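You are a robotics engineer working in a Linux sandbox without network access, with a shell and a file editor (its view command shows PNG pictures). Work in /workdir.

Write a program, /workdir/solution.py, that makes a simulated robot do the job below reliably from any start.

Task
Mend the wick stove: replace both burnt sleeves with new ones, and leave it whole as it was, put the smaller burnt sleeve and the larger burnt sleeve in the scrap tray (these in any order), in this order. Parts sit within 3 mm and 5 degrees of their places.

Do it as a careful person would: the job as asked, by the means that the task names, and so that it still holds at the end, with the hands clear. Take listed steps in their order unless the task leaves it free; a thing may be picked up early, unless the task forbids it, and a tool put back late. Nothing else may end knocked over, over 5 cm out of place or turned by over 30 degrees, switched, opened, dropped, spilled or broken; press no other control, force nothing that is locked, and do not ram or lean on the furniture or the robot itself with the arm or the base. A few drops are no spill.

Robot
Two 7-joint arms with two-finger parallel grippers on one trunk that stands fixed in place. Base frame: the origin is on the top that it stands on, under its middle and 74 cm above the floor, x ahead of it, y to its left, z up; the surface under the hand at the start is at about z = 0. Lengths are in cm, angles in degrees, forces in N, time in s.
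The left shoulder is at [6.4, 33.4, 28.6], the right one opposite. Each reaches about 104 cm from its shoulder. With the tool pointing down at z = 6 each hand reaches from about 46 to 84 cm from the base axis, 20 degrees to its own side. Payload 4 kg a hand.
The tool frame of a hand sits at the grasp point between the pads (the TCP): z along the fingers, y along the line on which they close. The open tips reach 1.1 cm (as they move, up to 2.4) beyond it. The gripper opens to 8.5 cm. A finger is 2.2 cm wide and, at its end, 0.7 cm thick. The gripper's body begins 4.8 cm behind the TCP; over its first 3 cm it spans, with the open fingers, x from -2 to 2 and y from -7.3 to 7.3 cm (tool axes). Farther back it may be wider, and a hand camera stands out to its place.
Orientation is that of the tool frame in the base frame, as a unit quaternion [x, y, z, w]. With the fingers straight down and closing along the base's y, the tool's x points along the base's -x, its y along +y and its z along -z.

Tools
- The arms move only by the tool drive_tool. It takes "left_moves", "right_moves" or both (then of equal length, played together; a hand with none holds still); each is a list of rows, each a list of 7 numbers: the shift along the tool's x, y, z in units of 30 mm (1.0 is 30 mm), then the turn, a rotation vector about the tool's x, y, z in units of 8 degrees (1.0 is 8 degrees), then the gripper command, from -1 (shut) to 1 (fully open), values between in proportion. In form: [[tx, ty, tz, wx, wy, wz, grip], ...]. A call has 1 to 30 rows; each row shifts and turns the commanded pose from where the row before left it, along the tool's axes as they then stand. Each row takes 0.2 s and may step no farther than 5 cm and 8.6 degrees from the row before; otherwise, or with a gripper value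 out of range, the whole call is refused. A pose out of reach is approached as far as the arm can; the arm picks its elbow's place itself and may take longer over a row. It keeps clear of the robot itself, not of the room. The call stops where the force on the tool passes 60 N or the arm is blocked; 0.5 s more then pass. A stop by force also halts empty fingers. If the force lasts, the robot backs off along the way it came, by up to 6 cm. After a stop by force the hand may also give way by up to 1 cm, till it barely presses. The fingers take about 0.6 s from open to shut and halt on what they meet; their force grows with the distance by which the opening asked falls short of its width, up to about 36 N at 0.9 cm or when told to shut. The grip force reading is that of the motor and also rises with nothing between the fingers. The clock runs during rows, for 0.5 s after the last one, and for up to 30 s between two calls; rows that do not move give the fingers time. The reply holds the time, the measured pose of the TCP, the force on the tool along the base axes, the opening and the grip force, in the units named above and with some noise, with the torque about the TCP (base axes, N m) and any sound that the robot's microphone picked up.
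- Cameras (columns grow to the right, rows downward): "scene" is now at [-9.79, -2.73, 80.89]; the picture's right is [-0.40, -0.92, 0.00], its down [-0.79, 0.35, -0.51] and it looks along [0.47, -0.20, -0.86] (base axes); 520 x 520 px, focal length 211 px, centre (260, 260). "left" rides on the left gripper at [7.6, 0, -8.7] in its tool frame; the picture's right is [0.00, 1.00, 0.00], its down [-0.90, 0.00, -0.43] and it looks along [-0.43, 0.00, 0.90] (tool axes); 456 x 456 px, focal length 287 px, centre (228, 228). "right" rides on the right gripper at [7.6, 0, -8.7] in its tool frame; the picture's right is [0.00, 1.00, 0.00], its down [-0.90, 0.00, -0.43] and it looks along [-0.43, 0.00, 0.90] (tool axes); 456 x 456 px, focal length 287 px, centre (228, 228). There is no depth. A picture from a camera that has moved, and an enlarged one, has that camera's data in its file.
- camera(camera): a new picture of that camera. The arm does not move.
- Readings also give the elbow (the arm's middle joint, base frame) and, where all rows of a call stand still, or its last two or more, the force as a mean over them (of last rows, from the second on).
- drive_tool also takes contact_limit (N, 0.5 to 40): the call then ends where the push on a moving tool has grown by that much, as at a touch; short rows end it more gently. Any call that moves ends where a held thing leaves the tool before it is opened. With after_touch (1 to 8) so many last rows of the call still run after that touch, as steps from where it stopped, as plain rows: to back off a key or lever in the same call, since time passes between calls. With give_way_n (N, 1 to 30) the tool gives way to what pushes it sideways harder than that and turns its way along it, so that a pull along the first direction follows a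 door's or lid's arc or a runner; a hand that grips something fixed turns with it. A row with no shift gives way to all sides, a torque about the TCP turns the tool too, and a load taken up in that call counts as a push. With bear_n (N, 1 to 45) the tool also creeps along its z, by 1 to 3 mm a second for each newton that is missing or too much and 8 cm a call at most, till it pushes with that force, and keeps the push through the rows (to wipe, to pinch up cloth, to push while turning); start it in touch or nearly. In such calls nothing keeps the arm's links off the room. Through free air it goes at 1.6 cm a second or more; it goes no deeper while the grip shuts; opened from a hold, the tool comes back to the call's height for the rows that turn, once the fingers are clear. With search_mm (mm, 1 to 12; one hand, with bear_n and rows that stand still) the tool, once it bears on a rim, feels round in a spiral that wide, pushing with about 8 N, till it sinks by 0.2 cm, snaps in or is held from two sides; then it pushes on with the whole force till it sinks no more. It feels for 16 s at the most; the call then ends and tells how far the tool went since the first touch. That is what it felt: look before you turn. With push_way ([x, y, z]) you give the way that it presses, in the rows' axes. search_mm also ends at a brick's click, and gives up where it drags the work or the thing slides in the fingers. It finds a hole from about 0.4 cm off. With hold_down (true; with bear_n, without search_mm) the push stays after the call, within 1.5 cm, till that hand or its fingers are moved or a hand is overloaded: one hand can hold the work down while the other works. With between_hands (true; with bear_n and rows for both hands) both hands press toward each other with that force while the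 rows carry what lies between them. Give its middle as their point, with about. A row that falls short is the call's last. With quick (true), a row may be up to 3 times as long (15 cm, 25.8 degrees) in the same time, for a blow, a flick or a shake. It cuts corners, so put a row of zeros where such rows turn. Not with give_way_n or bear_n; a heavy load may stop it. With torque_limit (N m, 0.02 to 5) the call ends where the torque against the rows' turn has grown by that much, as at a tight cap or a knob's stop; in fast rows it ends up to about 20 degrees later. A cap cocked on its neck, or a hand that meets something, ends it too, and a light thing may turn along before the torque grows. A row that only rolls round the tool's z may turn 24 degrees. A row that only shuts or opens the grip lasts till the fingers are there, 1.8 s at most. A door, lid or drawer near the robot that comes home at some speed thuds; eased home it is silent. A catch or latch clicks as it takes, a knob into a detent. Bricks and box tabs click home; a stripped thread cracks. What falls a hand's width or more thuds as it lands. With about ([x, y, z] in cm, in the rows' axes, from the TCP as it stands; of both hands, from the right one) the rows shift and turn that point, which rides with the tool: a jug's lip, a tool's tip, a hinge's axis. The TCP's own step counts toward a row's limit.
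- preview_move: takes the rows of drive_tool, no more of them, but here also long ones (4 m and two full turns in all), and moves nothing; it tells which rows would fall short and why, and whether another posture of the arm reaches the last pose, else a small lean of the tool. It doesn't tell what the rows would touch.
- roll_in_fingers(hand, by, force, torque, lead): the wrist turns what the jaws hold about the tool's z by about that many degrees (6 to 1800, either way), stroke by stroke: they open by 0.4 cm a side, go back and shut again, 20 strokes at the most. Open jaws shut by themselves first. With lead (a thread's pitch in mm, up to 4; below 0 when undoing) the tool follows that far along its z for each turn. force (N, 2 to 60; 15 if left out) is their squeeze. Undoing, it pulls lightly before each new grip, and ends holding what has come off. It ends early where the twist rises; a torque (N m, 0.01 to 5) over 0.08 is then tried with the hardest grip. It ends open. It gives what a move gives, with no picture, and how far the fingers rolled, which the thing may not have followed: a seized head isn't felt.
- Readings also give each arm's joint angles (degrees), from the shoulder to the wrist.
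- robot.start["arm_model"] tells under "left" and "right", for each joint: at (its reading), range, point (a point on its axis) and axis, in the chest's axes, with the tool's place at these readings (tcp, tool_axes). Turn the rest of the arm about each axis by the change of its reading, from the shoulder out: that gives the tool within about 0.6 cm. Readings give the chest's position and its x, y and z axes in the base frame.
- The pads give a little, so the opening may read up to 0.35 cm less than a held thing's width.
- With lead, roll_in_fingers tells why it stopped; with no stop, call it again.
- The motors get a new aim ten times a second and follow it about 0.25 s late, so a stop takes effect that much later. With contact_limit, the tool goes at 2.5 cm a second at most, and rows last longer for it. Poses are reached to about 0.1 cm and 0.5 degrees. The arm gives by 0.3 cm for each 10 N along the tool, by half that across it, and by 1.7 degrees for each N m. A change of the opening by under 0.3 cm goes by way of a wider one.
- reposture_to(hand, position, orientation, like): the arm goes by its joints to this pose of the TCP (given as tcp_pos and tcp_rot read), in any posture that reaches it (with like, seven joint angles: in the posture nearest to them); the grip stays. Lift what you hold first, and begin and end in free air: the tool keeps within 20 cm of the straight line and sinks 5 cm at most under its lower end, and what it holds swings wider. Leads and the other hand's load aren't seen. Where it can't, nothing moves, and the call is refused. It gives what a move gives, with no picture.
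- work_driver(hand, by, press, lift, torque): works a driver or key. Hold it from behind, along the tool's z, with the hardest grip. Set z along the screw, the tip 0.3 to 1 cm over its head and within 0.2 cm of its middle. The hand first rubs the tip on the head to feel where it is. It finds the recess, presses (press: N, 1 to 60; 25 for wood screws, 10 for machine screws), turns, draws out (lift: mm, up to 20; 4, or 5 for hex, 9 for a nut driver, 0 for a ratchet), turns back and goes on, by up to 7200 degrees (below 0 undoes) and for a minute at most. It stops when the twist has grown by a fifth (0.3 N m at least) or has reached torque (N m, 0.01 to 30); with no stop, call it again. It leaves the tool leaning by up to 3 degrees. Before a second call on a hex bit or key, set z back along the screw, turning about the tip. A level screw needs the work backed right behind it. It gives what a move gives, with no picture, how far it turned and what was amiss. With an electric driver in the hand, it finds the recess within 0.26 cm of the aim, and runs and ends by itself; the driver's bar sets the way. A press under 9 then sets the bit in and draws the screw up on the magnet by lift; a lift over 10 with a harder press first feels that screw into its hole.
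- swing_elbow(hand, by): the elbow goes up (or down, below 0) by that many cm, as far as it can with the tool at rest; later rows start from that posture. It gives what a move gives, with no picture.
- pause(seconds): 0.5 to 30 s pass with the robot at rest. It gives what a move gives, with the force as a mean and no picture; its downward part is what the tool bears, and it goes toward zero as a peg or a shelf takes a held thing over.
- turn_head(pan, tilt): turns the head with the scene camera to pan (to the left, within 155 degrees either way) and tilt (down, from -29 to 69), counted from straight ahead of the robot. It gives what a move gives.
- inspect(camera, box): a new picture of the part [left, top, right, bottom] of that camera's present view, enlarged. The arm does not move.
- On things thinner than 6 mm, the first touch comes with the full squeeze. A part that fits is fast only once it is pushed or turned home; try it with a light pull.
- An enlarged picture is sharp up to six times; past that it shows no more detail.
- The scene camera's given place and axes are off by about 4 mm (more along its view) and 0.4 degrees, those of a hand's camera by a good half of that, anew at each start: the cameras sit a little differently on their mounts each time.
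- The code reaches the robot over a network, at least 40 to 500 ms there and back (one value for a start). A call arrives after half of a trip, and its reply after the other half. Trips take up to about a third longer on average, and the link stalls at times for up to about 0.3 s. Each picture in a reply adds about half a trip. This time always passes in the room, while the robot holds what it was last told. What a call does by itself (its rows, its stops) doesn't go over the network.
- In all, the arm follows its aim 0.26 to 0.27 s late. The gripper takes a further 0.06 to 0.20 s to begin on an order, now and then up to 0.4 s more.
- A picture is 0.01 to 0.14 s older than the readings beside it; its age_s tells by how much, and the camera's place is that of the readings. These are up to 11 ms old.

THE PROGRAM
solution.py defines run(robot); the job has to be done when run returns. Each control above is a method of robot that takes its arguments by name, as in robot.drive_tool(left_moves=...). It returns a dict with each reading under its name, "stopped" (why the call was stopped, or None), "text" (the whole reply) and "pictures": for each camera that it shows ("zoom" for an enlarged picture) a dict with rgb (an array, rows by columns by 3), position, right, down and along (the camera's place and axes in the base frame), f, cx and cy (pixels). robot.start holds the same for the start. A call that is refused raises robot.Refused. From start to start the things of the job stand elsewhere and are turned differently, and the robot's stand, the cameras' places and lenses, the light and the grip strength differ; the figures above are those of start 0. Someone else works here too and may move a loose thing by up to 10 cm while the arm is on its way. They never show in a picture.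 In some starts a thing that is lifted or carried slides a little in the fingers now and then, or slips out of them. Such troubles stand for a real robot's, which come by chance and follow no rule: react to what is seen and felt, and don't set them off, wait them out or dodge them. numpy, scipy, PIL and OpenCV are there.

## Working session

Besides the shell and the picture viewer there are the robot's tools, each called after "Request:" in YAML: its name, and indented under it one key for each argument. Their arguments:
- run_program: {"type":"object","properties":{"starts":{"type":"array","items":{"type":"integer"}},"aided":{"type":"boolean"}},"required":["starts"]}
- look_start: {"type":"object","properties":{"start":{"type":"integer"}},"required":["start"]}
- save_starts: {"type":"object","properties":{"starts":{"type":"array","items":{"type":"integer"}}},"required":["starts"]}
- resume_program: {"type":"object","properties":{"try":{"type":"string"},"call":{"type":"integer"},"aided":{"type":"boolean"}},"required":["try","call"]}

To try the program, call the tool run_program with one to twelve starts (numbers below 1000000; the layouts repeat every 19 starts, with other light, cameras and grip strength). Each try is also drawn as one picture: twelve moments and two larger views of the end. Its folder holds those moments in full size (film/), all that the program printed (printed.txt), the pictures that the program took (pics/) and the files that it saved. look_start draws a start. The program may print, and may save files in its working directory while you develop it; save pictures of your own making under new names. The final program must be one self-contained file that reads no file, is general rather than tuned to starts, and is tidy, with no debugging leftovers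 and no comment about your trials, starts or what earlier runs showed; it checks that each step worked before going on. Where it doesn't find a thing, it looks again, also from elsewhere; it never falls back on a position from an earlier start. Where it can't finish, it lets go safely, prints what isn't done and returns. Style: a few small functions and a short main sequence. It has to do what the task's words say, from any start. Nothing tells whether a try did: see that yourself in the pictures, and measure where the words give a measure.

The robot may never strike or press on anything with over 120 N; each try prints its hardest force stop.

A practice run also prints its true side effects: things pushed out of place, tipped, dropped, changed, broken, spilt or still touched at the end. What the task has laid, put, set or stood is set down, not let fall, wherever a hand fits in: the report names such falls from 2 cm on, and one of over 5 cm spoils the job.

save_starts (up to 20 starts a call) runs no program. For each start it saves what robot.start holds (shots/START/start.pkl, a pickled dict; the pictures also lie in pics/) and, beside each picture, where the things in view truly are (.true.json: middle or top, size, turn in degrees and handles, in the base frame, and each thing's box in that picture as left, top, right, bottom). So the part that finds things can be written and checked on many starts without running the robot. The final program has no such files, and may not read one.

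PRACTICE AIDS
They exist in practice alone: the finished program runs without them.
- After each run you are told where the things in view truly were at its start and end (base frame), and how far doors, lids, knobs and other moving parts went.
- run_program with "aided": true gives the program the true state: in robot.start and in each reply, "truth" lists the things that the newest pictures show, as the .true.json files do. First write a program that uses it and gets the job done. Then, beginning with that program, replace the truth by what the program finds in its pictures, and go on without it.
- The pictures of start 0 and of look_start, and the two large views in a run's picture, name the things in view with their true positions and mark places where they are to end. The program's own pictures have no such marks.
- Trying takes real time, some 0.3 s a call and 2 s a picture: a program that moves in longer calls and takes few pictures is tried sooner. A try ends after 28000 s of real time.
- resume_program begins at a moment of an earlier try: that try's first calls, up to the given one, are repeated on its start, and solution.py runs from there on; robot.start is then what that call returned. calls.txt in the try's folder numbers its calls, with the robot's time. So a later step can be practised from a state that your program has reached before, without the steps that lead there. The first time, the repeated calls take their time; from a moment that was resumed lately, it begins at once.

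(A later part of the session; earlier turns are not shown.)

Request:
run_program:
  starts: [0]
  aided: true

```text
start 0: the program ran to its end; ended at 20 s after 15 calls; force stops 0; side effects: none; picture: runs/003_start0/film.png
truly, at the start (base frame, cm): new sleeve middle [63.6, -35.0, 3.4], turned 158.0 degrees; new sleeve middle [38.3, -52.7, 4.2], turned 116.0 degrees; flame spreader middle [12.0, -10.6, 17.6], turned -45.0 degrees; pan support middle [12.7, -9.9, 20.6], turned -45.0 degrees; burnt sleeve middle [12.0, -10.6, 11.9], turned -45.0 degrees; stove scrap top [32.9, -24.7, 0.4], turned -177.0 degrees; leaflet middle [49.2, -6.3, 13.3], turned -48.0 degrees; scrap tray middle [32.9, -24.7, 1.3], turned -177.0 degrees; wick stove body middle [11.9, -10.7, 10.4], turned -45.0 degrees
truly, at the end (base frame, cm): new sleeve middle [63.6, -35.0, 3.4], turned 158.0 degrees; new sleeve middle [38.3, -52.7, 4.2], turned 116.0 degrees; flame spreader middle [12.0, -10.6, 17.6], turned -45.0 degrees; pan support middle [12.7, -9.9, 20.6], turned -45.0 degrees; burnt sleeve middle [12.0, -10.6, 12.7], turned -45.0 degrees; burnt sleeve middle [12.0, -10.6, 11.9], turned -45.0 degrees; stove scrap top [32.9, -24.7, 0.4], turned -177.0 degrees; scrap tray middle [32.9, -24.7, 1.3], turned -177.0 degrees; leaflet middle [49.2, -6.3, 13.3], turned -48.0 degrees; wick stove body middle [11.9, -10.7, 10.4], turned -45.0 degrees
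eft_force: [-4.1, -3.2, -0.5]
left_wrist_torque: [0.1, -0.08, 0.22]
left_finger_gap: 8.49
left_gripper_force: 0.0
left_joint angles: [11.6, 4.1, -4.0, 78.4, -1.3, 97.2, 165.9]
left_elbow: [9.11, 32.75, 70.59]
right_tcp_pos: [43.28, -45.35, 39.13]
right_tcp_rot: [-0.001, 1.0, 0.0, 0.0]
right_force: [0.1, 0.4, 0.3]
right_wrist_torque: [0.0, 0.0, -0.01]
right_finger_gap: 8.54
right_gripper_force: 0.1
right_joint angles: [23.3, 14.0, 56.0, 80.4, -11.6, 91.6, -148.5]
right_elbow: [16.28, -29.37, 69.16]
left joints allow a turn about the tool's z of: [10.0, -340.0]
the left forearm leant on something, up to 21 N
chest position: [-0.0, -0.01, 28.56]
chest axes: [[1.0, 0.0001, 0.0], [-0.0001, 1.0, 0.0], [0.0, 0.0, 1.0]]
head pan, tilt: [-23.7, 59.5]
stops so far: 1
stopped in row 13 (left hand): the arm was blocked (hand on something outside); the commanded pose is now the measured one
4.00 times; it has an f, cx and cy of its own dict_keys(['stopped', 'text', '4.00 times; it has an f, cx and cy of its own', 'truth', 'pictures'])
{'position': array([-9.79, -2.73, 80.89]), 'right': array([-4.016e-01, -9.158e-01, -1.000e-04]), 'down': array([-0.7889,  0.3459, -0.5079]), 'along': array([ 0.4651, -0.2039, -0.8614]), 'f': 843.6, 'cx': 460.0, 'cy': 380.0, 'age_s': 0.027} (520, 520, 3)
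go [ 30 -28  40] -> [30.01, -28.1, 40.1] [-0.574, 0.819, -0.001, -0.001] F [0.1, 0.1, -0.4] T [-0.02, -0.02, -0.04] gap 8.54 0.0 J [50.8, -12.2, 29.7, 98.5, 6.2, 92.3, -131.3] t 6.4 None []
go [ 30 -28  40] -> [29.93, -27.97, 39.99] [0.924, -0.383, -0.003, -0.001] F [-0.3, 0.2, 0.0] T [-0.01, 0.04, 0.01] gap 8.54 0.0 J [65.4, -14.9, 39.3, 98.9, 9.1, 92.8, -71.7] t 8.8 None []
go [ 12.  -10.6  32. ] -> [12.05, -10.47, 31.62] [0.924, -0.382, 0.003, -0.001] F [1.0, 0.0, 0.4] T [-0.01, 0.0, -0.03] gap 8.54 0.0 J [72.6, -9.9, -2.0, 113.6, 0.0, 76.2, -119.5] t 11.4 None []
taken dict_keys(['stopped', 'text', 'taken', 'truth', 'pictures'])
go [ 30 -28  32] -> [30.08, -28.32, 32.27] [0.924, -0.382, -0.001, 0.0] F [0.0, 0.1, 0.6] T [0.04, -0.08, 0.02] gap 8.54 0.0 J [62.5, -13.3, 41.0, 112.2, 8.8, 78.1, -69.1] t 15.0 None []
go [ 27 -25  16] -> [27.02, -24.69, 15.88] [0.892, -0.37, -0.239, -0.098] F [0.1, 0.1, -1.1] T [0.02, 0.03, 0.01] gap 8.54 0.1 J [31.8, 23.8, 47.9, 126.6, -32.7, 69.9, -6.8] t 17.0 None []
go [ 30 -28  32] -> [29.99, -28.13, 32.05] [0.923, -0.384, 0.002, -0.003] F [-0.9, 0.3, -0.6] T [-0.02, -0.03, 0.0] gap 8.54 0.1 J [54.0, -12.1, 34.4, 112.8, 6.9, 77.0, -66.9] t 20.1 None []
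```

```bash
cd /workdir; ls runs/003_start0 runs/003_start0/*/; head -c 3000 runs/003_start0/printed.txt | tail -c 1800; cat runs/003_start0/calls.txt | cut -c1-200
cat > dev/mont.py <<'E'
import sys
from PIL import Image
out=sys.argv[1]; cols=int(sys.argv[2]); size=int(sys.argv[3]); fs=sys.argv[4:]
rows=(len(fs)+cols-1)//cols
W=Image.new('RGB',(cols*size,rows*size))
for i,f in enumerate(fs):
    im=Image.open(f).convert('RGB'); k=size/max(im.size)
    W.paste(im.resize((int(im.size[0]*k),int(im.size[1]*k)),Image.LANCZOS),((i%cols)*size,(i//cols)*size))
W.save(out)
E
cd runs/003_start0; python3 ../../dev/mont.py /tmp/a.png 3 560 leaf.png stove_sc.png top.png topz.png side.png sidez.png
```

```text
runs/003_start0:
calls.txt
film
film.png
leaf.pkl
leaf.png
pics
printed.txt
sc2.pkl
sc2.png
sc3.pkl
sc3.png
side.pkl
side.png
sidez.pkl
sidez.png
solution.py
stove_sc.pkl
stove_sc.png
top.pkl
top.png
topz.pkl
topz.png

runs/003_start0/film/:
00_0s.png
01_6s.png
02_6s.png
03_11s.png
04_11s.png
05_12s.png
06_12s.png
07_17s.png
08_17s.png
09_18s.png
10_18s.png
11_20s.png

runs/003_start0/pics/:
000_left.json
000_left.png
000_right.json
000_right.png
000_scene.json
000_scene.png
002_zoom.json
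002_zoom.png
003_zoom.json
003_zoom.png
009_right.json
009_right.png
010_zoom.json
010_zoom.png
011_scene.json
011_scene.png
014_right.json
014_right.png
015_zoom.json
015_zoom.png
017_scene.json
017_scene.png
0.014, 1.0, -0.014, -0.001] F [-4.1, -3.2, -0.5] T [0.1, -0.08, 0.22] gap 8.49 0.0 J [11.6, 4.1, -4.0, 78.4, -1.3, 97.2, 165.9] t 3.2 stopped in row 13 (left hand): the arm was blocked (hand on something outside); the commanded pose is now the measured one []
clock: 3.2
left_tcp_pos: [38.77, 23.05, 43.75]
left_tcp_rot: [0.014, 1.0, -0.014, -0.001]
left_force: [-4.1, -3.2, -0.5]
left_wrist_torque: [0.1, -0.08, 0.22]
left_finger_gap: 8.49
left_gripper_force: 0.0
left_joint angles: [11.6, 4.1, -4.0, 78.4, -1.3, 97.2, 165.9]
left_elbow: [9.11, 32.75, 70.59]
right_tcp_pos: [43.28, -45.35, 39.13]
right_tcp_rot: [-0.001, 1.0, 0.0, 0.0]
right_force: [0.1, 0.4, 0.3]
right_wrist_torque: [0.0, 0.0, -0.01]
right_finger_gap: 8.54
right_gripper_force: 0.1
right_joint angles: [23.3, 14.0, 56.0, 80.4, -11.6, 91.6, -148.5]
right_elbow: [16.28, -29.37, 69.16]
left joints allow a turn about the tool's z of: [10.0, -340.0]
the left forearm leant on something, up to 21 N
chest position: [-0.0, -0.01, 28.56]
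chest axes: [[1.0, 0.0001, 0.0], [-0.0001, 1.0, 0.0], [0.0, 0.0, 1.0]]
head pan, tilt: [-23.7, 59.5]
stops so far: 1
stopped in row 13 (left hand): the arm was blocked (hand on something outside); the commanded pose is now the measured one
4.00 times; it has an f, cx and cy of its own dict_keys(['stopped', 'text', '4.00 times; it has an f, cx and cy of its own', 'truth', 'pictures'])
{'position': array([-9.79, -2.73, 80.89]), 'right': array([-4.016e-01, -9.158e-01, -1.000e-04]), 'down': array([-0.7889,  0.3459, -0.5079]), 'along': array([ 0.4651, -0.2039, -0.8614]), 'f': 843.6, 'cx': 460.0, 'cy': 380.0, 'age_s': 0.027} (520, 520, 3)
go [ 30 -28  40] -> [30.01, -28.1, 40.1] [-0.574, 0.819, -0.001, -0.001] F [0.1, 0.1, -0.4] T [-0.02, -0.02, -0.04] gap 8.54 0.0 J [50.8, -12.2, 29.7, 98.5, 1 3.2 s drive_tool
2 3.3 s inspect
3 3.7 s inspect
4 6.4 s drive_tool
5 8.8 s drive_tool
6 11.4 s drive_tool
7 11.5 s camera
8 11.9 s inspect
9 12.2 s camera
10 15.0 s drive_tool
11 17.0 s drive_tool
12 17.1 s camera
13 17.4 s inspect
14 17.7 s camera
15 20.1 s drive_tool
```

View /tmp/a.png

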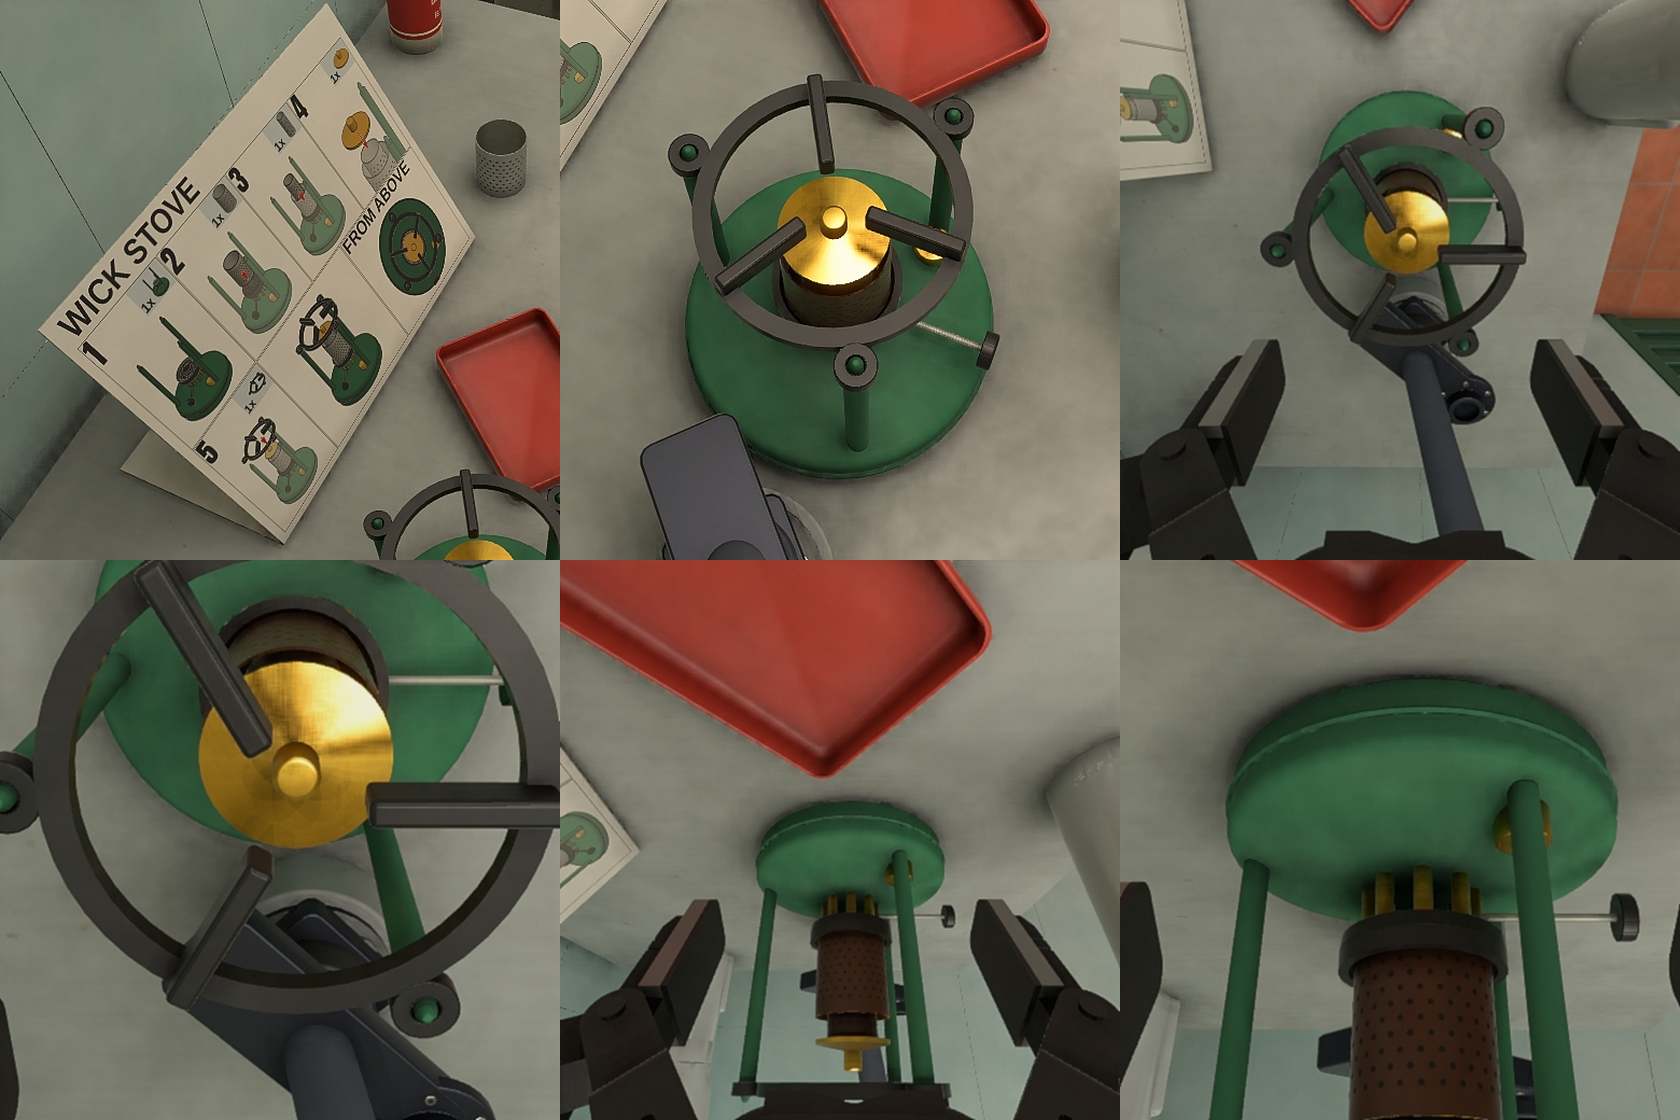

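View /workdir/runs/003_start0/film.png

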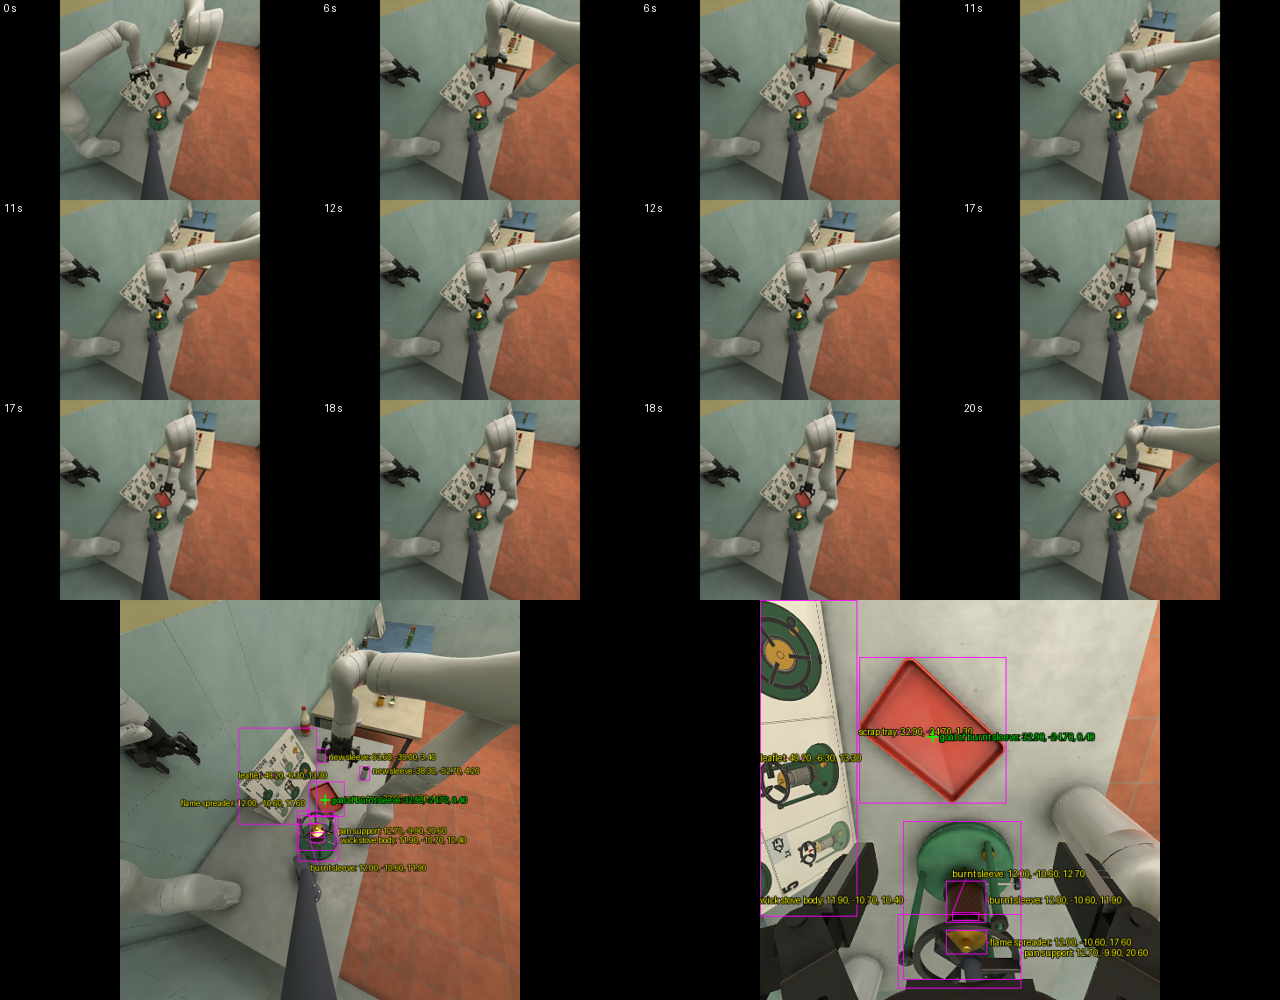

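```bash
cd /workdir; cat > dev/base.py <<'E'
import numpy as np, pickle, cv2
from scipy.spatial.transform import Rotation as Rot
from PIL import Image

def down(yaw, lean=0.0):
    """Tool pointing down; the camera side (tool x) points along azimuth yaw."""
    return Rot.from_euler('z', yaw, degrees=True) * Rot.from_euler('x', 180, degrees=True) * Rot.from_euler('y', lean, degrees=True)

class Arm:
    def __init__(s, robot, side):
        s.r, s.side, s.last, s.grip = robot, side, robot.start, 1.0
        s.cp, s.cr = s.pos, s.rot
    @property
    def pos(s): return np.array(s.last[s.side+'_tcp_pos'])
    @property
    def rot(s): return Rot.from_quat(s.last[s.side+'_tcp_rot'])
    def rows(s, pos, rot, step=3.0, turn=8.0):
        p0, r0 = s.cp, s.cr
        rv = (r0.inv()*rot).as_rotvec(degrees=True)
        d = np.array(pos)-p0
        n = int(max(1, np.ceil(np.linalg.norm(d)/step), np.ceil(np.linalg.norm(rv)/turn)))
        out=[]
        for i in range(n):
            r = r0*Rot.from_rotvec(rv*i/n, degrees=True)
            out.append([*(r.inv().apply(d/n)/3), *(rv/n/8), s.grip])
        return [[float(v) for v in r] for r in out]
    def drive(s, rows, **kw):
        for i in range(0,len(rows),30):
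            s.last = s.r.drive_tool(**{s.side+'_moves':rows[i:i+30]}, **kw)
            if s.last['stopped']:
                s.cp, s.cr = s.pos, s.rot
                break
        return s.last
    def go(s, pos, rot=None, step=3.0, still=3, **kw):
        rot = s.cr if rot is None else rot
        rows=s.rows(pos, rot, step)+[[0,0,0,0,0,0,s.grip]]*still
        s.cp, s.cr = np.array(pos,float), rot
        s.drive(rows, **kw)
        s.show(f'go {np.round(pos,2)}')
        return s.last
    def show(s, tag):
        l=s.last; h=s.side
        extra=[x for x in l['text'].split('\n') if not x.startswith(('left_','right_','clock','chest','head'))]
        print(tag,'->',l[h+'_tcp_pos'],np.round((s.cr.inv()*s.rot).as_rotvec(degrees=True),2),'F',l[h+'_force'],'T',l[h+'_wrist_torque'],'gap',l[h+'_finger_gap'],l[h+'_gripper_force'],'J7',l[h+'_joint angles'][6],'t',l['clock'],extra)
    def jaw(s, gap):
        s.grip = float(np.clip(gap/8.5*2-1,-1,1))
        s.drive([[0,0,0,0,0,0,s.grip]]*2); s.show(f'jaw {gap}')
    def pic(s,name,box=None):
        r = s.r.camera(camera=s.side) if box is None else s.r.inspect(camera=s.side,box=box)
        keep(name,r,s.side if box is None else 'zoom',s.last)

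def keep(name, reply, cam, last=None):
    p = dict(reply['pictures'][cam]); p['truth']=reply.get('truth'); p['last']=last and {k:v for k,v in last.items() if k!='pictures'}
    pickle.dump(p, open(name+'.pkl','wb'))
    Image.fromarray(p['rgb']).save(name+'.png')
    return p
E
cat > dev/u.py <<'E'
import numpy as np,pickle
def load(f,cam=None):
    p=pickle.load(open(f,'rb'))
    if 'pictures' in p: p=p['pictures'][cam] if cam else list(p['pictures'].values())[0]
    return p
def ray(p,u,v): return p['along']+p['right']*(u-p['cx'])/p['f']+p['down']*(v-p['cy'])/p['f']
def atz(p,u,v,z):
    d=ray(p,u,v); return p['position']+d*(z-p['position'][2])/d[2]
def tri(obs):
    A=np.zeros((3,3));b=np.zeros(3)
    for p,u,v in obs:
        d=ray(p,u,v);d/=np.linalg.norm(d);M=np.eye(3)-np.outer(d,d);A+=M;b+=M@p['position']
    return np.linalg.solve(A,b)
E
python3 - <<'E'
import sys; sys.path.insert(0,'dev')
from u import *
d='runs/003_start0/'
sc=load(d+'stove_sc.pkl');top=load(d+'top.pkl')
k=520/560;k2=456/560
for n,a,b in [('eyeA',(688-560,152),(1278-1120,248)),('eyeB',(953-560,116),(1485-1120,129)),('eyeC',(856-560,365),(1463-1120,345)),('bar1 in',(826-560,165),(1390-1120,227)),('bar1 out',(814-560,76),(1343-1120,150)),('bar2in',(869-560,214),(1441-1120,257)),('bar2out',(965-560,245),(1526-1120,257)),('bar3in',(801-560,224),(1392-1120,283)),('bar3out',(719-560,282),(1355-1120,341)),('knob',(834-560,216),(1407-1120,242))]:
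    X=tri([(sc,a[0]*k,a[1]*k),(top,b[0]*k2,b[1]*k2)]);r=X[:2]-[12.02,-10.6]
    print(n,X.round(2),np.hypot(*r).round(2),np.degrees(np.arctan2(r[1],r[0])).round(1))
E
```

```text
eyeA [17.44 -5.46 20.61] 7.47 43.5
eyeB [ 13.86 -18.29  20.86] 7.91 -76.6
eyeC [ 4.46 -8.84 20.81] 7.76 166.9
bar1 in [ 13.76 -11.33  21.41] 1.89 -22.7
bar1 out [ 18.25 -12.59  21.85] 6.54 -17.7
bar2in [ 10.53 -12.19  21.66] 2.18 -133.0
bar2out [  7.26 -15.63  21.9 ] 6.93 -133.4
bar3in [11.36 -9.04 21.69] 1.69 113.1
bar3out [10.21 -4.51 21.84] 6.36 106.6
knob [ 11.94 -10.92  19.35] 0.33 -104.7
```

```bash
cd /workdir; cat > dev/e2.py <<'E'
def run(robot):
    L,R=Arm(robot,'left'),Arm(robot,'right')
    L.go([26,8,46])
    C=np.array([12.02,-10.61])
    R.go([30,-28,40],down(265),still=0)
    R.go([*C,33],down(345)); R.pic('v345'); R.pic('v345z',[98,70,358,330])
    R.go([*C,33],down(105)); R.pic('v105z',[98,70,358,330])
    R.go([*C,33],down(225)); R.pic('v225z',[98,70,358,330])
    R.go([*C,40],down(105)); R.pic('v105h',[118,60,338,280])
    R.go([*C,30],down(345))
    e=np.array([np.cos(np.radians(345)),np.sin(np.radians(345))])
    G=C+3.1*e
    R.jaw(2.5)
    R.go([*G,26]); R.pic('pre')
    R.go([*G,22.3],contact_limit=5); R.pic('pre2')
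    R.jaw(0); R.pic('g1')
    R.go([*G,25],step=0.7); R.pic('g2')
    R.go([*G,28]); 
    R.go([52,-43,28]); R.go([52,-43,6]); R.pic('g3')
    keep('sc_ring',robot.inspect(camera='scene',box=[240,160,330,250]),'zoom')
    R.go([52,-43,1],step=0.3,contact_limit=4)
    R.jaw(2.5); R.go([52,-43,14]); R.pic('ringtab')
    R.go([52,-43,28]); R.go([*C,28]); R.jaw(8.5); R.pic('spr'); R.pic('sprz',[128,130,328,330])
    R.jaw(3); R.go([*C,23]); R.go([*C,20.3],contact_limit=5); R.jaw(0); R.pic('s1')
    R.go([*C,24],step=0.7); R.go([*C,28]); R.pic('s2'); R.go([31,-42,28]); R.go([31,-42,7]); R.go([31,-42,2],step=.3,contact_limit=4)
    R.jaw(3); R.go([31,-42,14]); R.pic('sprtab'); R.go([31,-42,28]); R.jaw(8.5); R.go([*C,28]); R.pic('sl'); R.pic('slz',[148,130,308,290])
    R.jaw(5.5); R.go([*C,21]); R.go([*C,17.5],contact_limit=5); R.jaw(0); R.pic('i1')
    R.go([*C,32],step=1.5); R.pic('i2'); R.go([46,-30,32]); R.go([46,-30,12]); R.go([46,-30,6],step=.3,contact_limit=4)
    R.jaw(6); R.go([46,-30,20]); R.pic('itab'); R.go([46,-30,28]); R.jaw(8.5); R.go([*C,28]); R.pic('sl2z',[148,130,308,290])
    R.go([*C,21]); R.go([*C,14.8],contact_limit=5); R.jaw(0); R.pic('o1')
    R.go([*C,30],step=1.5); R.pic('o2'); R.go([47,-60,30]); R.go([47,-60,9]); R.go([47,-60,4],step=.3,contact_limit=4)
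    R.jaw(8.5); R.go([47,-60,18]); R.pic('otab'); R.go([47,-60,28]); R.go([*C,28]); R.pic('seat'); R.pic('seatz',[168,130,288,250])
    R.go([*(C-7.6*e),28]); R.pic('seat2z',[168,30,288,150])
    R.go([30,-28,32],down(315))
    R.go([27,-25,16],down(315,-30)); R.pic('side'); R.pic('sidez',[118,236,338,456])
    R.go([30,-28,32],down(315))
E
cat dev/base.py dev/e2.py > solution.py
```

```text
(no output)
```

Request:
run_program:
  starts: [0]
  aided: true

```text
start 0: the program ran to its end; ended at 176 s after 94 calls; force stops 0; side effects: none; picture: runs/004_start0/film.png
truly, at the start (base frame, cm): new sleeve middle [63.6, -35.0, 3.4], turned 158.0 degrees; new sleeve middle [38.3, -52.7, 4.2], turned 116.0 degrees; flame spreader middle [12.0, -10.6, 17.6], turned -45.0 degrees; pan support middle [12.7, -9.9, 20.6], turned -45.0 degrees; burnt sleeve middle [12.0, -10.6, 11.9], turned -45.0 degrees; stove scrap top [32.9, -24.7, 0.4], turned -177.0 degrees; leaflet middle [49.2, -6.3, 13.3], turned -48.0 degrees; scrap tray middle [32.9, -24.7, 1.3], turned -177.0 degrees; wick stove body middle [11.9, -10.7, 10.4], turned -45.0 degrees
truly, at the end (base frame, cm): new sleeve middle [63.6, -35.0, 3.4], turned 158.0 degrees; new sleeve middle [38.3, -52.7, 4.2], turned 116.0 degrees; flame spreader middle [31.0, -41.9, 1.4], turned -45.0 degrees; pan support middle [49.7, -41.5, 1.0], turned -45.0 degrees; burnt sleeve middle [45.9, -30.1, 4.2], turned -45.0 degrees; burnt sleeve middle [47.2, -60.0, 3.4], turned -45.0 degrees; stove scrap top [32.9, -24.7, 0.4], turned -177.0 degrees; scrap tray middle [32.9, -24.7, 1.3], turned -177.0 degrees; leaflet middle [49.2, -6.3, 13.3], turned -48.0 degrees; wick stove body middle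 [11.9, -10.8, 10.4], turned -45.0 degrees
30.  ] -> [12.16, -10.64, 30.25] [0. 0. 0.] F [-0.4, 0.1, -1.4] T [0.0, 0.01, 0.01] gap 5.91 35.3 J7 -89.9 t 141.3 ["right joints allow a turn about the tool's z of: [90.0, -320.0]"]
go [ 47 -60  30] -> [47.16, -60.01, 30.13] [0. 0. 0.] F [-0.2, 0.6, -0.6] T [0.0, 0.01, 0.02] gap 5.91 36.0 J7 -10.7 t 147.1 ["right joints allow a turn about the tool's z of: [190.0, -200.0]"]
go [ 47 -60   9] -> [47.28, -59.95, 9.12] [0. 0. 0.] F [0.0, 0.3, 0.6] T [0.0, -0.02, 0.01] gap 5.91 36.0 J7 -22.7 t 149.7 ["right joints allow a turn about the tool's z of: [190.0, -210.0]"]
go [ 47 -60   4] -> [47.21, -59.99, 6.61] [0. 0. 0.] F [-0.3, -0.3, 0.6] T [0.0, 0.01, -0.01] gap 5.91 35.5 J7 -24.3 t 152.4 ["right joints allow a turn about the tool's z of: [190.0, -210.0]", "stopped in row 11 (right hand): the force on the tool changed by as much as was asked; the commanded pose now lies on the row's line, as far along as the tool got"]
jaw 8.5 -> [47.21, -60.0, 6.61] [0. 0. 0.] F [-1.1, 0.5, 0.0] T [0.02, -0.02, -0.01] gap 8.51 0.0 J7 -24.3 t 153.8 ["right joints allow a turn about the tool's z of: [190.0, -210.0]"]
go [ 47 -60  18] -> [47.16, -60.01, 18.09] [0. 0. 0.] F [0.7, 0.0, -0.1] T [0.01, -0.03, -0.03] gap 8.51 0.0 J7 -17.7 t 155.8 ["right joints allow a turn about the tool's z of: [190.0, -210.0]"]
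go [ 47 -60  28] -> [46.98, -60.06, 28.1] [0. 0. 0.] F [0.6, 0.0, 0.7] T [-0.04, -0.01, -0.01] gap 8.51 0.1 J7 -11.8 t 158.2 ["right joints allow a turn about the tool's z of: [190.0, -200.0]"]
go [ 12.02 -10.61  28.  ] -> [11.88, -10.69, 28.21] [0. 0. 0.] F [0.3, -0.1, -0.2] T [0.03, -0.03, 0.0] gap 8.51 0.1 J7 -90.2 t 163.6 ["right joints allow a turn about the tool's z of: [90.0, -320.0]"]
go [ 4.68 -8.64 28.  ] -> [4.5, -8.72, 28.3] [0. 0. 0.] F [-0.1, -0.3, 0.6] T [0.01, 0.0, 0.0] gap 8.51 0.0 J7 -106.2 t 166.1 ["right joints allow a turn about the tool's z of: [70.0, -290.0]"]
go [ 30 -28  32] -> [30.05, -28.0, 32.0] [ 0.11 -0.04 -0.23] F [-0.2, 0.7, 0.3] T [0.0, -0.01, 0.01] gap 8.51 0.1 J7 -69.3 t 169.9 ["right joints allow a turn about the tool's z of: [110.0, -320.0]"]
go [ 27 -25  16] -> [27.01, -25.0, 16.25] [-0.17 -0.04 -0.05] F [0.4, -0.7, 0.1] T [0.0, -0.02, 0.01] gap 8.51 0.1 J7 -5.5 t 172.5 ["right joints allow a turn about the tool's z of: [220.0, -200.0]"]
go [ 30 -28  32] -> [30.07, -27.97, 32.33] [-0.04 -0.11  0.03] F [0.0, -0.6, 0.5] T [0.0, 0.02, -0.01] gap 8.51 0.1 J7 -67.4 t 175.7 ["right joints allow a turn about the tool's z of: [110.0, -320.0]"]
```

```bash
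cd /workdir/runs/004_start0; sed -e 's/"right joints allow[^"]*"//' -e 's/the force on the tool changed.*got/TOUCH/' printed.txt | cut -c1-190 | head -52; python3 ../../dev/mont.py /tmp/a.png 4 420 v345z.png pre.png g1.png g2.png ringtab.png sprz.png s2.png sprtab.png slz.png i1.png i2.png itab.png
```

```text
go [26  8 46] -> [26.01, 7.95, 46.29] [0. 0. 0.] F [-0.2, -0.4, 0.6] T [0.0, 0.02, 0.03] gap 8.53 0.0 J7 128.3 t 2.8 ["left joints allow a turn about the tool's z of: [40.0, -300.0]"]
go [ 30 -28  40] -> [30.02, -28.05, 39.89] [-0.08  0.08 -0.22] F [-0.4, 0.1, 0.0] T [-0.03, -0.02, -0.03] gap 8.54 0.2 J7 -116.2 t 5.6 []
go [ 12.02 -10.61  33.  ] -> [11.99, -10.71, 33.09] [-0.1   0.13 -0.07] F [0.0, -0.2, 1.0] T [0.0, -0.04, 0.02] gap 8.54 0.0 J7 -90.0 t 9.1 []
go [ 12.02 -10.61  33.  ] -> [11.98, -10.67, 32.92] [ 0.09 -0.07  0.21] F [0.4, 0.2, 0.1] T [0.02, 0.0, 0.0] gap 8.54 0.1 J7 24.9 t 14.2 []
go [ 12.02 -10.61  33.  ] -> [12.03, -10.68, 32.94] [-0.15  0.06  0.08] F [-0.2, 0.3, -0.2] T [0.01, -0.01, -0.03] gap 8.54 0.1 J7 136.8 t 18.9 []
go [ 12.02 -10.61  40.  ] -> [11.92, -10.59, 40.04] [-0.18  0.14 -0.11] F [-0.9, 0.3, -0.6] T [-0.02, 0.0, 0.01] gap 8.54 0.1 J7 24.2 t 23.7 []
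go [ 12.02 -10.61  30.  ] -> [11.99, -10.59, 30.09] [-0.08  0.24  0.06] F [0.7, -0.3, 1.0] T [0.07, 0.02, 0.02] gap 8.54 0.0 J7 -90.5 t 28.4 []
jaw 2.5 -> [11.99, -10.59, 30.09] [ 0.03  0.23 -0.07] F [-0.6, 0.6, 0.0] T [0.0, 0.04, -0.01] gap 2.56 0.0 J7 -90.5 t 30.0 []
go [ 15.01 -11.41  26.  ] -> [14.86, -11.31, 26.02] [ 0.03  0.23 -0.07] F [-0.3, 0.4, 0.4] T [0.04, 0.02, -0.03] gap 2.56 0.0 J7 -83.9 t 31.7 []
go [ 15.01 -11.41  22.3 ] -> [14.93, -11.55, 22.36] [ 0.03  0.23 -0.07] F [0.0, 0.2, 0.4] T [-0.02, 0.04, -0.05] gap 2.56 0.0 J7 -83.0 t 34.8 []
jaw 0 -> [14.95, -11.51, 22.36] [0.03 0.23 0.06] F [0.1, 1.8, 1.8] T [0.1, 0.07, 0.07] gap 0.82 36.4 J7 -83.0 t 36.6 []
go [ 15.01 -11.41  25.  ] -> [14.97, -11.36, 24.98] [ 0.   -0.    0.06] F [0.2, -0.1, -2.7] T [-0.01, -0.08, 0.01] gap 0.82 36.2 J7 -83.0 t 39.0 []
go [ 15.01 -11.41  28.  ] -> [14.95, -11.38, 27.97] [ 0.    0.   -0.07] F [0.1, 0.2, -2.9] T [-0.02, -0.11, 0.01] gap 0.82 35.8 J7 -83.2 t 40.7 []
go [ 52 -43  28] -> [51.97, -42.95, 27.92] [0.03 0.23 0.06] F [-0.3, 0.3, -2.9] T [-0.05, -0.08, 0.02] gap 0.82 35.7 J7 17.3 t 45.4 []
go [ 52 -43   6] -> [52.03, -43.04, 6.03] [0.03 0.23 0.06] F [0.0, -0.6, -2.6] T [-0.01, -0.1, -0.04] gap 0.82 35.8 J7 30.0 t 48.2 []
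go [ 52 -43   1] -> [51.95, -42.97, 2.75] [0. 0. 0.] F [0.4, -0.9, -2.3] T [-0.03, -0.11, 0.01] gap 0.82 35.8 J7 32.7 t 52.3 [, "stopped in row 13 (right hand): TOUCH"]
jaw 2.5 -> [51.92, -42.96, 2.77] [0. 0. 0.] F [0.4, 0.7, 1.0] T [-0.07, 0.03, 0.0] gap 2.56 0.0 J7 32.7 t 53.5 []
go [ 52 -43  14] -> [52.09, -43.1, 14.04] [0. 0. 0.] F [0.8, 0.3, -0.7] T [-0.03, 0.02, 0.02] gap 2.56 0.0 J7 25.0 t 55.5 []
go [ 52 -43  28] -> [52.12, -42.95, 27.87] [0. 0. 0.] F [0.7, -1.1, -0.1] T [-0.02, -0.03, 0.0] gap 2.56 0.1 J7 17.4 t 58.1 []
go [ 12.02 -10.61  28.  ] -> [12.16, -10.57, 28.14] [0. 0. 0.] F [0.0, 0.2, 0.0] T [0.02, 0.04, 0.02] gap 2.56 0.0 J7 -89.5 t 62.9 []
jaw 8.5 -> [12.16, -10.58, 28.13] [0. 0. 0.] F [-0.3, -1.3, 0.2] T [0.02, -0.01, -0.01] gap 8.52 0.0 J7 -89.5 t 64.5 []
jaw 3 -> [12.16, -10.58, 28.14] [0. 0. 0.] F [0.5, 0.5, -0.1] T [0.02, -0.01, 0.03] gap 3.01 0.0 J7 -89.5 t 66.6 []
go [ 12.02 -10.61  23.  ] -> [12.17, -10.71, 23.06] [0. 0. 0.] F [-0.7, 0.3, 0.8] T [0.02, -0.04, -0.02] gap 3.01 0.0 J7 -89.4 t 68.2 []
go [ 12.02 -10.61  20.3 ] -> [12.17, -10.69, 20.5] [0. 0. 0.] F [0.3, -0.1, 0.0] T [0.01, 0.0, 0.0] gap 3.01 0.0 J7 -89.5 t 70.6 []
jaw 0 -> [12.17, -10.7, 20.5] [0. 0. 0.] F [0.9, 0.5, 0.6] T [0.01, 0.0, -0.02] gap 1.38 36.0 J7 -89.5 t 71.8 []
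go [ 12.02 -10.61  24.  ] -> [12.0, -10.68, 24.22] [0. 0. 0.] F [-0.2, -0.1, -0.1] T [-0.04, 0.01, -0.02] gap 1.38 35.9 J7 -89.6 t 74.7 []
go [ 12.02 -10.61  28.  ] -> [12.1, -10.74, 28.12] [0. 0. 0.] F [-0.7, -0.1, -0.3] T [-0.02, 0.03, 0.02] gap 1.38 35.3 J7 -90.0 t 76.3 []
go [ 31 -42  28] -> [31.16, -42.34, 28.01] [0. 0. 0.] F [-0.1, 0.7, 0.2] T [0.01, 0.0, 0.03] gap 1.38 36.2 J7 -28.5 t 80.4 []
go [ 31 -42   7] -> [31.02, -42.04, 6.97] [0. 0. 0.] F [0.5, -1.2, -1.1] T [-0.02, 0.01, -0.01] gap 1.38 35.3 J7 -52.8 t 83.1 []
go [ 31 -42   2] -> [31.13, -41.97, 4.3] [0. 0. 0.] F [0.3, 0.6, 0.7] T [0.0, 0.01, -0.03] gap 1.38 35.7 J7 -61.5 t 86.0 [, "stopped in row 11 (right hand): TOUCH"]
jaw 3 -> [31.13, -41.97, 4.3] [0. 0. 0.] F [0.1, 0.2, 0.0] T [0.0, 0.01, -0.03] gap 3.0 0.0 J7 -61.5 t 87.3 []
go [ 31 -42  14] -> [30.95, -42.01, 14.0] [0. 0. 0.] F [0.5, 0.9, -0.2] T [-0.02, 0.0, -0.01] gap 3.0 0.0 J7 -37.1 t 89.3 []
go [ 31 -42  28] -> [31.12, -42.09, 28.13] [0. 0. 0.] F [-0.2, -0.7, 0.7] T [0.0, 0.02, 0.01] gap 3.0 0.1 J7 -26.4 t 91.9 []
jaw 8.5 -> [31.12, -42.09, 28.13] [0. 0. 0.] F [0.9, -1.0, -0.2] T [0.0, 0.02, 0.03] gap 8.53 0.0 J7 -26.4 t 93.3 []
go [ 12.02 -10.61  28.  ] -> [12.02, -10.7, 28.05] [0. 0. 0.] F [-0.3, -0.3, -0.1] T [-0.01, 0.01, 0.0] gap 8.53 0.1 J7 -89.3 t 97.2 []
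jaw 5.5 -> [12.03, -10.7, 28.06] [0. 0. 0.] F [0.1, -0.3, -0.3] T [0.02, 0.02, 0.01] gap 5.51 0.1 J7 -89.3 t 99.2 []
go [ 12.02 -10.61  21.  ] -> [12.13, -10.81, 21.03] [0. 0. 0.] F [0.1, 0.4, -0.8] T [-0.04, 0.0, 0.02] gap 5.51 0.1 J7 -89.3 t 101.1 []
go [ 12.02 -10.61  17.5 ] -> [12.07, -10.74, 17.58] [0. 0. 0.] F [0.1, 0.1, 0.7] T [0.0, 0.03, -0.04] gap 5.51 0.0 J7 -90.0 t 103.7 []
jaw 0 -> [12.08, -10.72, 17.59] [0. 0. 0.] F [0.2, -1.0, 1.0] T [0.03, 0.04, 0.02] gap 3.94 36.2 J7 -90.0 t 105.1 []
go [ 12.02 -10.61  32.  ] -> [12.07, -10.77, 32.11] [0. 0. 0.] F [-0.4, -0.3, -0.1] T [0.01, 0.02, 0.03] gap 3.94 35.2 J7 -89.2 t 108.7 []
go [ 46 -30  32] -> [46.03, -30.13, 31.87] [0. 0. 0.] F [-0.2, 0.9, -0.9] T [0.0, 0.02, 0.03] gap 3.94 36.2 J7 -6.7 t 113.1 []
go [ 46 -30  12] -> [46.0, -30.12, 12.03] [0. 0. 0.] F [0.5, 0.1, -0.5] T [0.02, -0.03, 0.0] gap 3.94 35.8 J7 6.3 t 115.7 []
go [ 46 -30   6] -> [45.94, -30.08, 9.09] [0. 0. 0.] F [0.8, -0.1, -0.2] T [0.03, 0.06, -0.02] gap 3.94 36.2 J7 8.7 t 118.7 [, "stopped in row 12 (right hand): TOUCH"]
jaw 6 -> [45.94, -30.08, 9.09] [0. 0. 0.] F [-0.2, 0.7, 0.4] T [0.0, 0.01, 0.0] gap 6.04 0.0 J7 8.7 t 119.9 []
go [ 46 -30  20] -> [46.14, -30.14, 20.19] [0. 0. 0.] F [-0.2, 0.4, 0.6] T [-0.01, 0.04, -0.02] gap 6.04 0.0 J7 -1.2 t 121.9 []
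go [ 46 -30  28] -> [46.08, -30.12, 28.08] [0. 0. 0.] F [-0.3, -0.7, -0.1] T [0.0, -0.01, -0.01] gap 6.04 0.2 J7 -5.5 t 124.3 []
jaw 8.5 -> [46.08, -30.11, 28.07] [0. 0. 0.] F [-0.2, 0.4, 0.2] T [0.01, 0.01, 0.0] gap 8.52 0.0 J7 -5.5 t 125.7 []
go [ 12.02 -10.61  28.  ] -> [12.07, -10.72, 28.23] [0. 0. 0.] F [0.4, 0.2, -0.2] T [0.0, 0.01, 0.01] gap 8.52 0.0 J7 -89.8 t 129.7 []
go [ 12.02 -10.61  21.  ] -> [12.1, -10.69, 21.18] [0. 0. 0.] F [-0.2, 0.9, -0.1] T [0.02, 0.0, -0.01] gap 8.52 0.1 J7 -89.7 t 131.9 []
go [ 12.02 -10.61  14.8 ] -> [12.01, -10.61, 15.1] [0. 0. 0.] F [-1.0, 0.2, 1.0] T [0.01, -0.01, 0.01] gap 8.52 0.1 J7 -90.3 t 135.6 []
jaw 0 -> [12.01, -10.61, 15.11] [0. 0. 0.] F [0.4, -0.4, 0.2] T [-0.03, -0.01, 0.03] gap 5.91 35.1 J7 -90.3 t 137.5 []
go [ 12.02 -10.61  30.  ] -> [12.16, -10.64, 30.25] [0. 0. 0.] F [-0.4, 0.1, -1.4] T [0.0, 0.01, 0.01] gap 5.91 35.3 J7 -89.9 t 141.3 []
```

View /tmp/a.png

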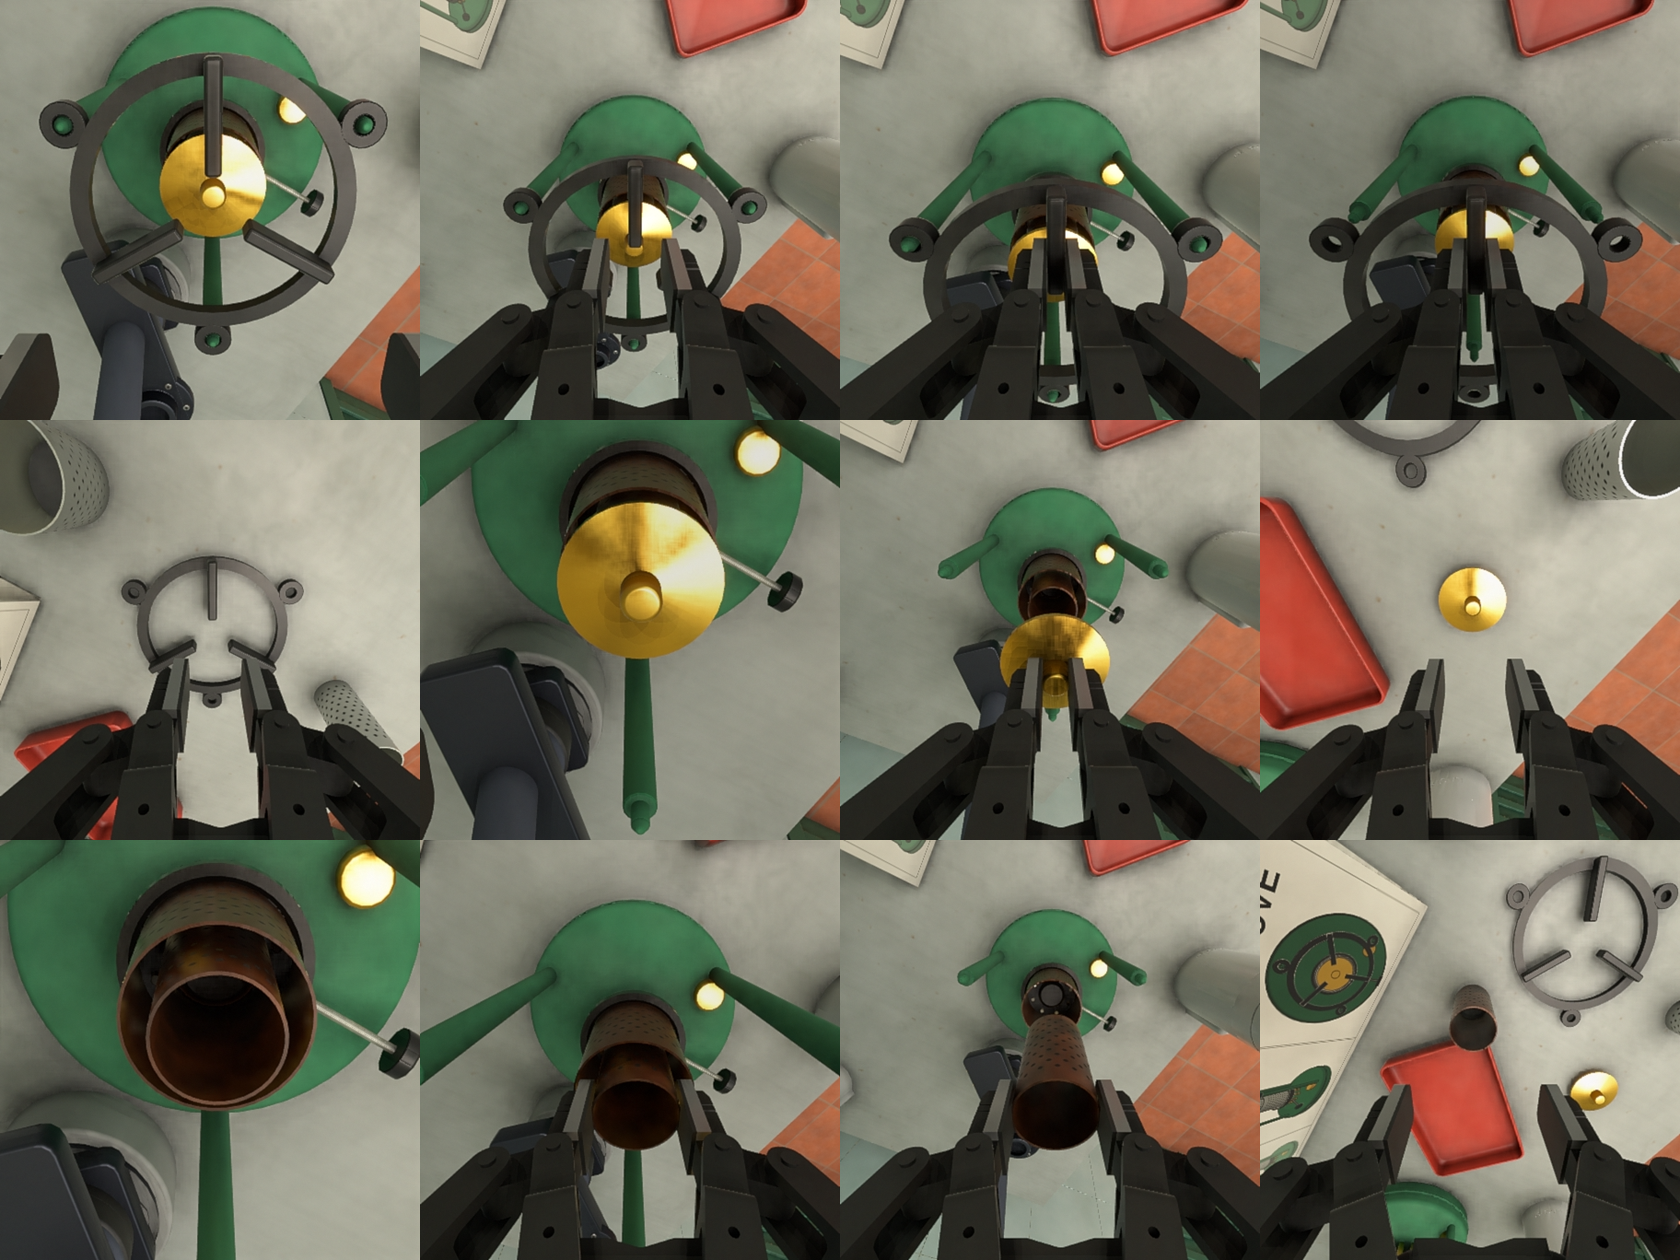

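```bash
cd /workdir/runs/004_start0; python3 - <<'E'
from PIL import Image; import numpy as np
for n in ['seatz','seat2z','sl2z']:
    a=np.array(Image.open(n+'.png'))/255.
    Image.fromarray((a**0.55*255).astype('uint8')).save('/tmp/'+n+'.png')
E
python3 ../../dev/mont.py /tmp/a.png 3 456 /tmp/sl2z.png /tmp/seatz.png /tmp/seat2z.png o2.png side.png sidez.png
```

```text
(no output)
```

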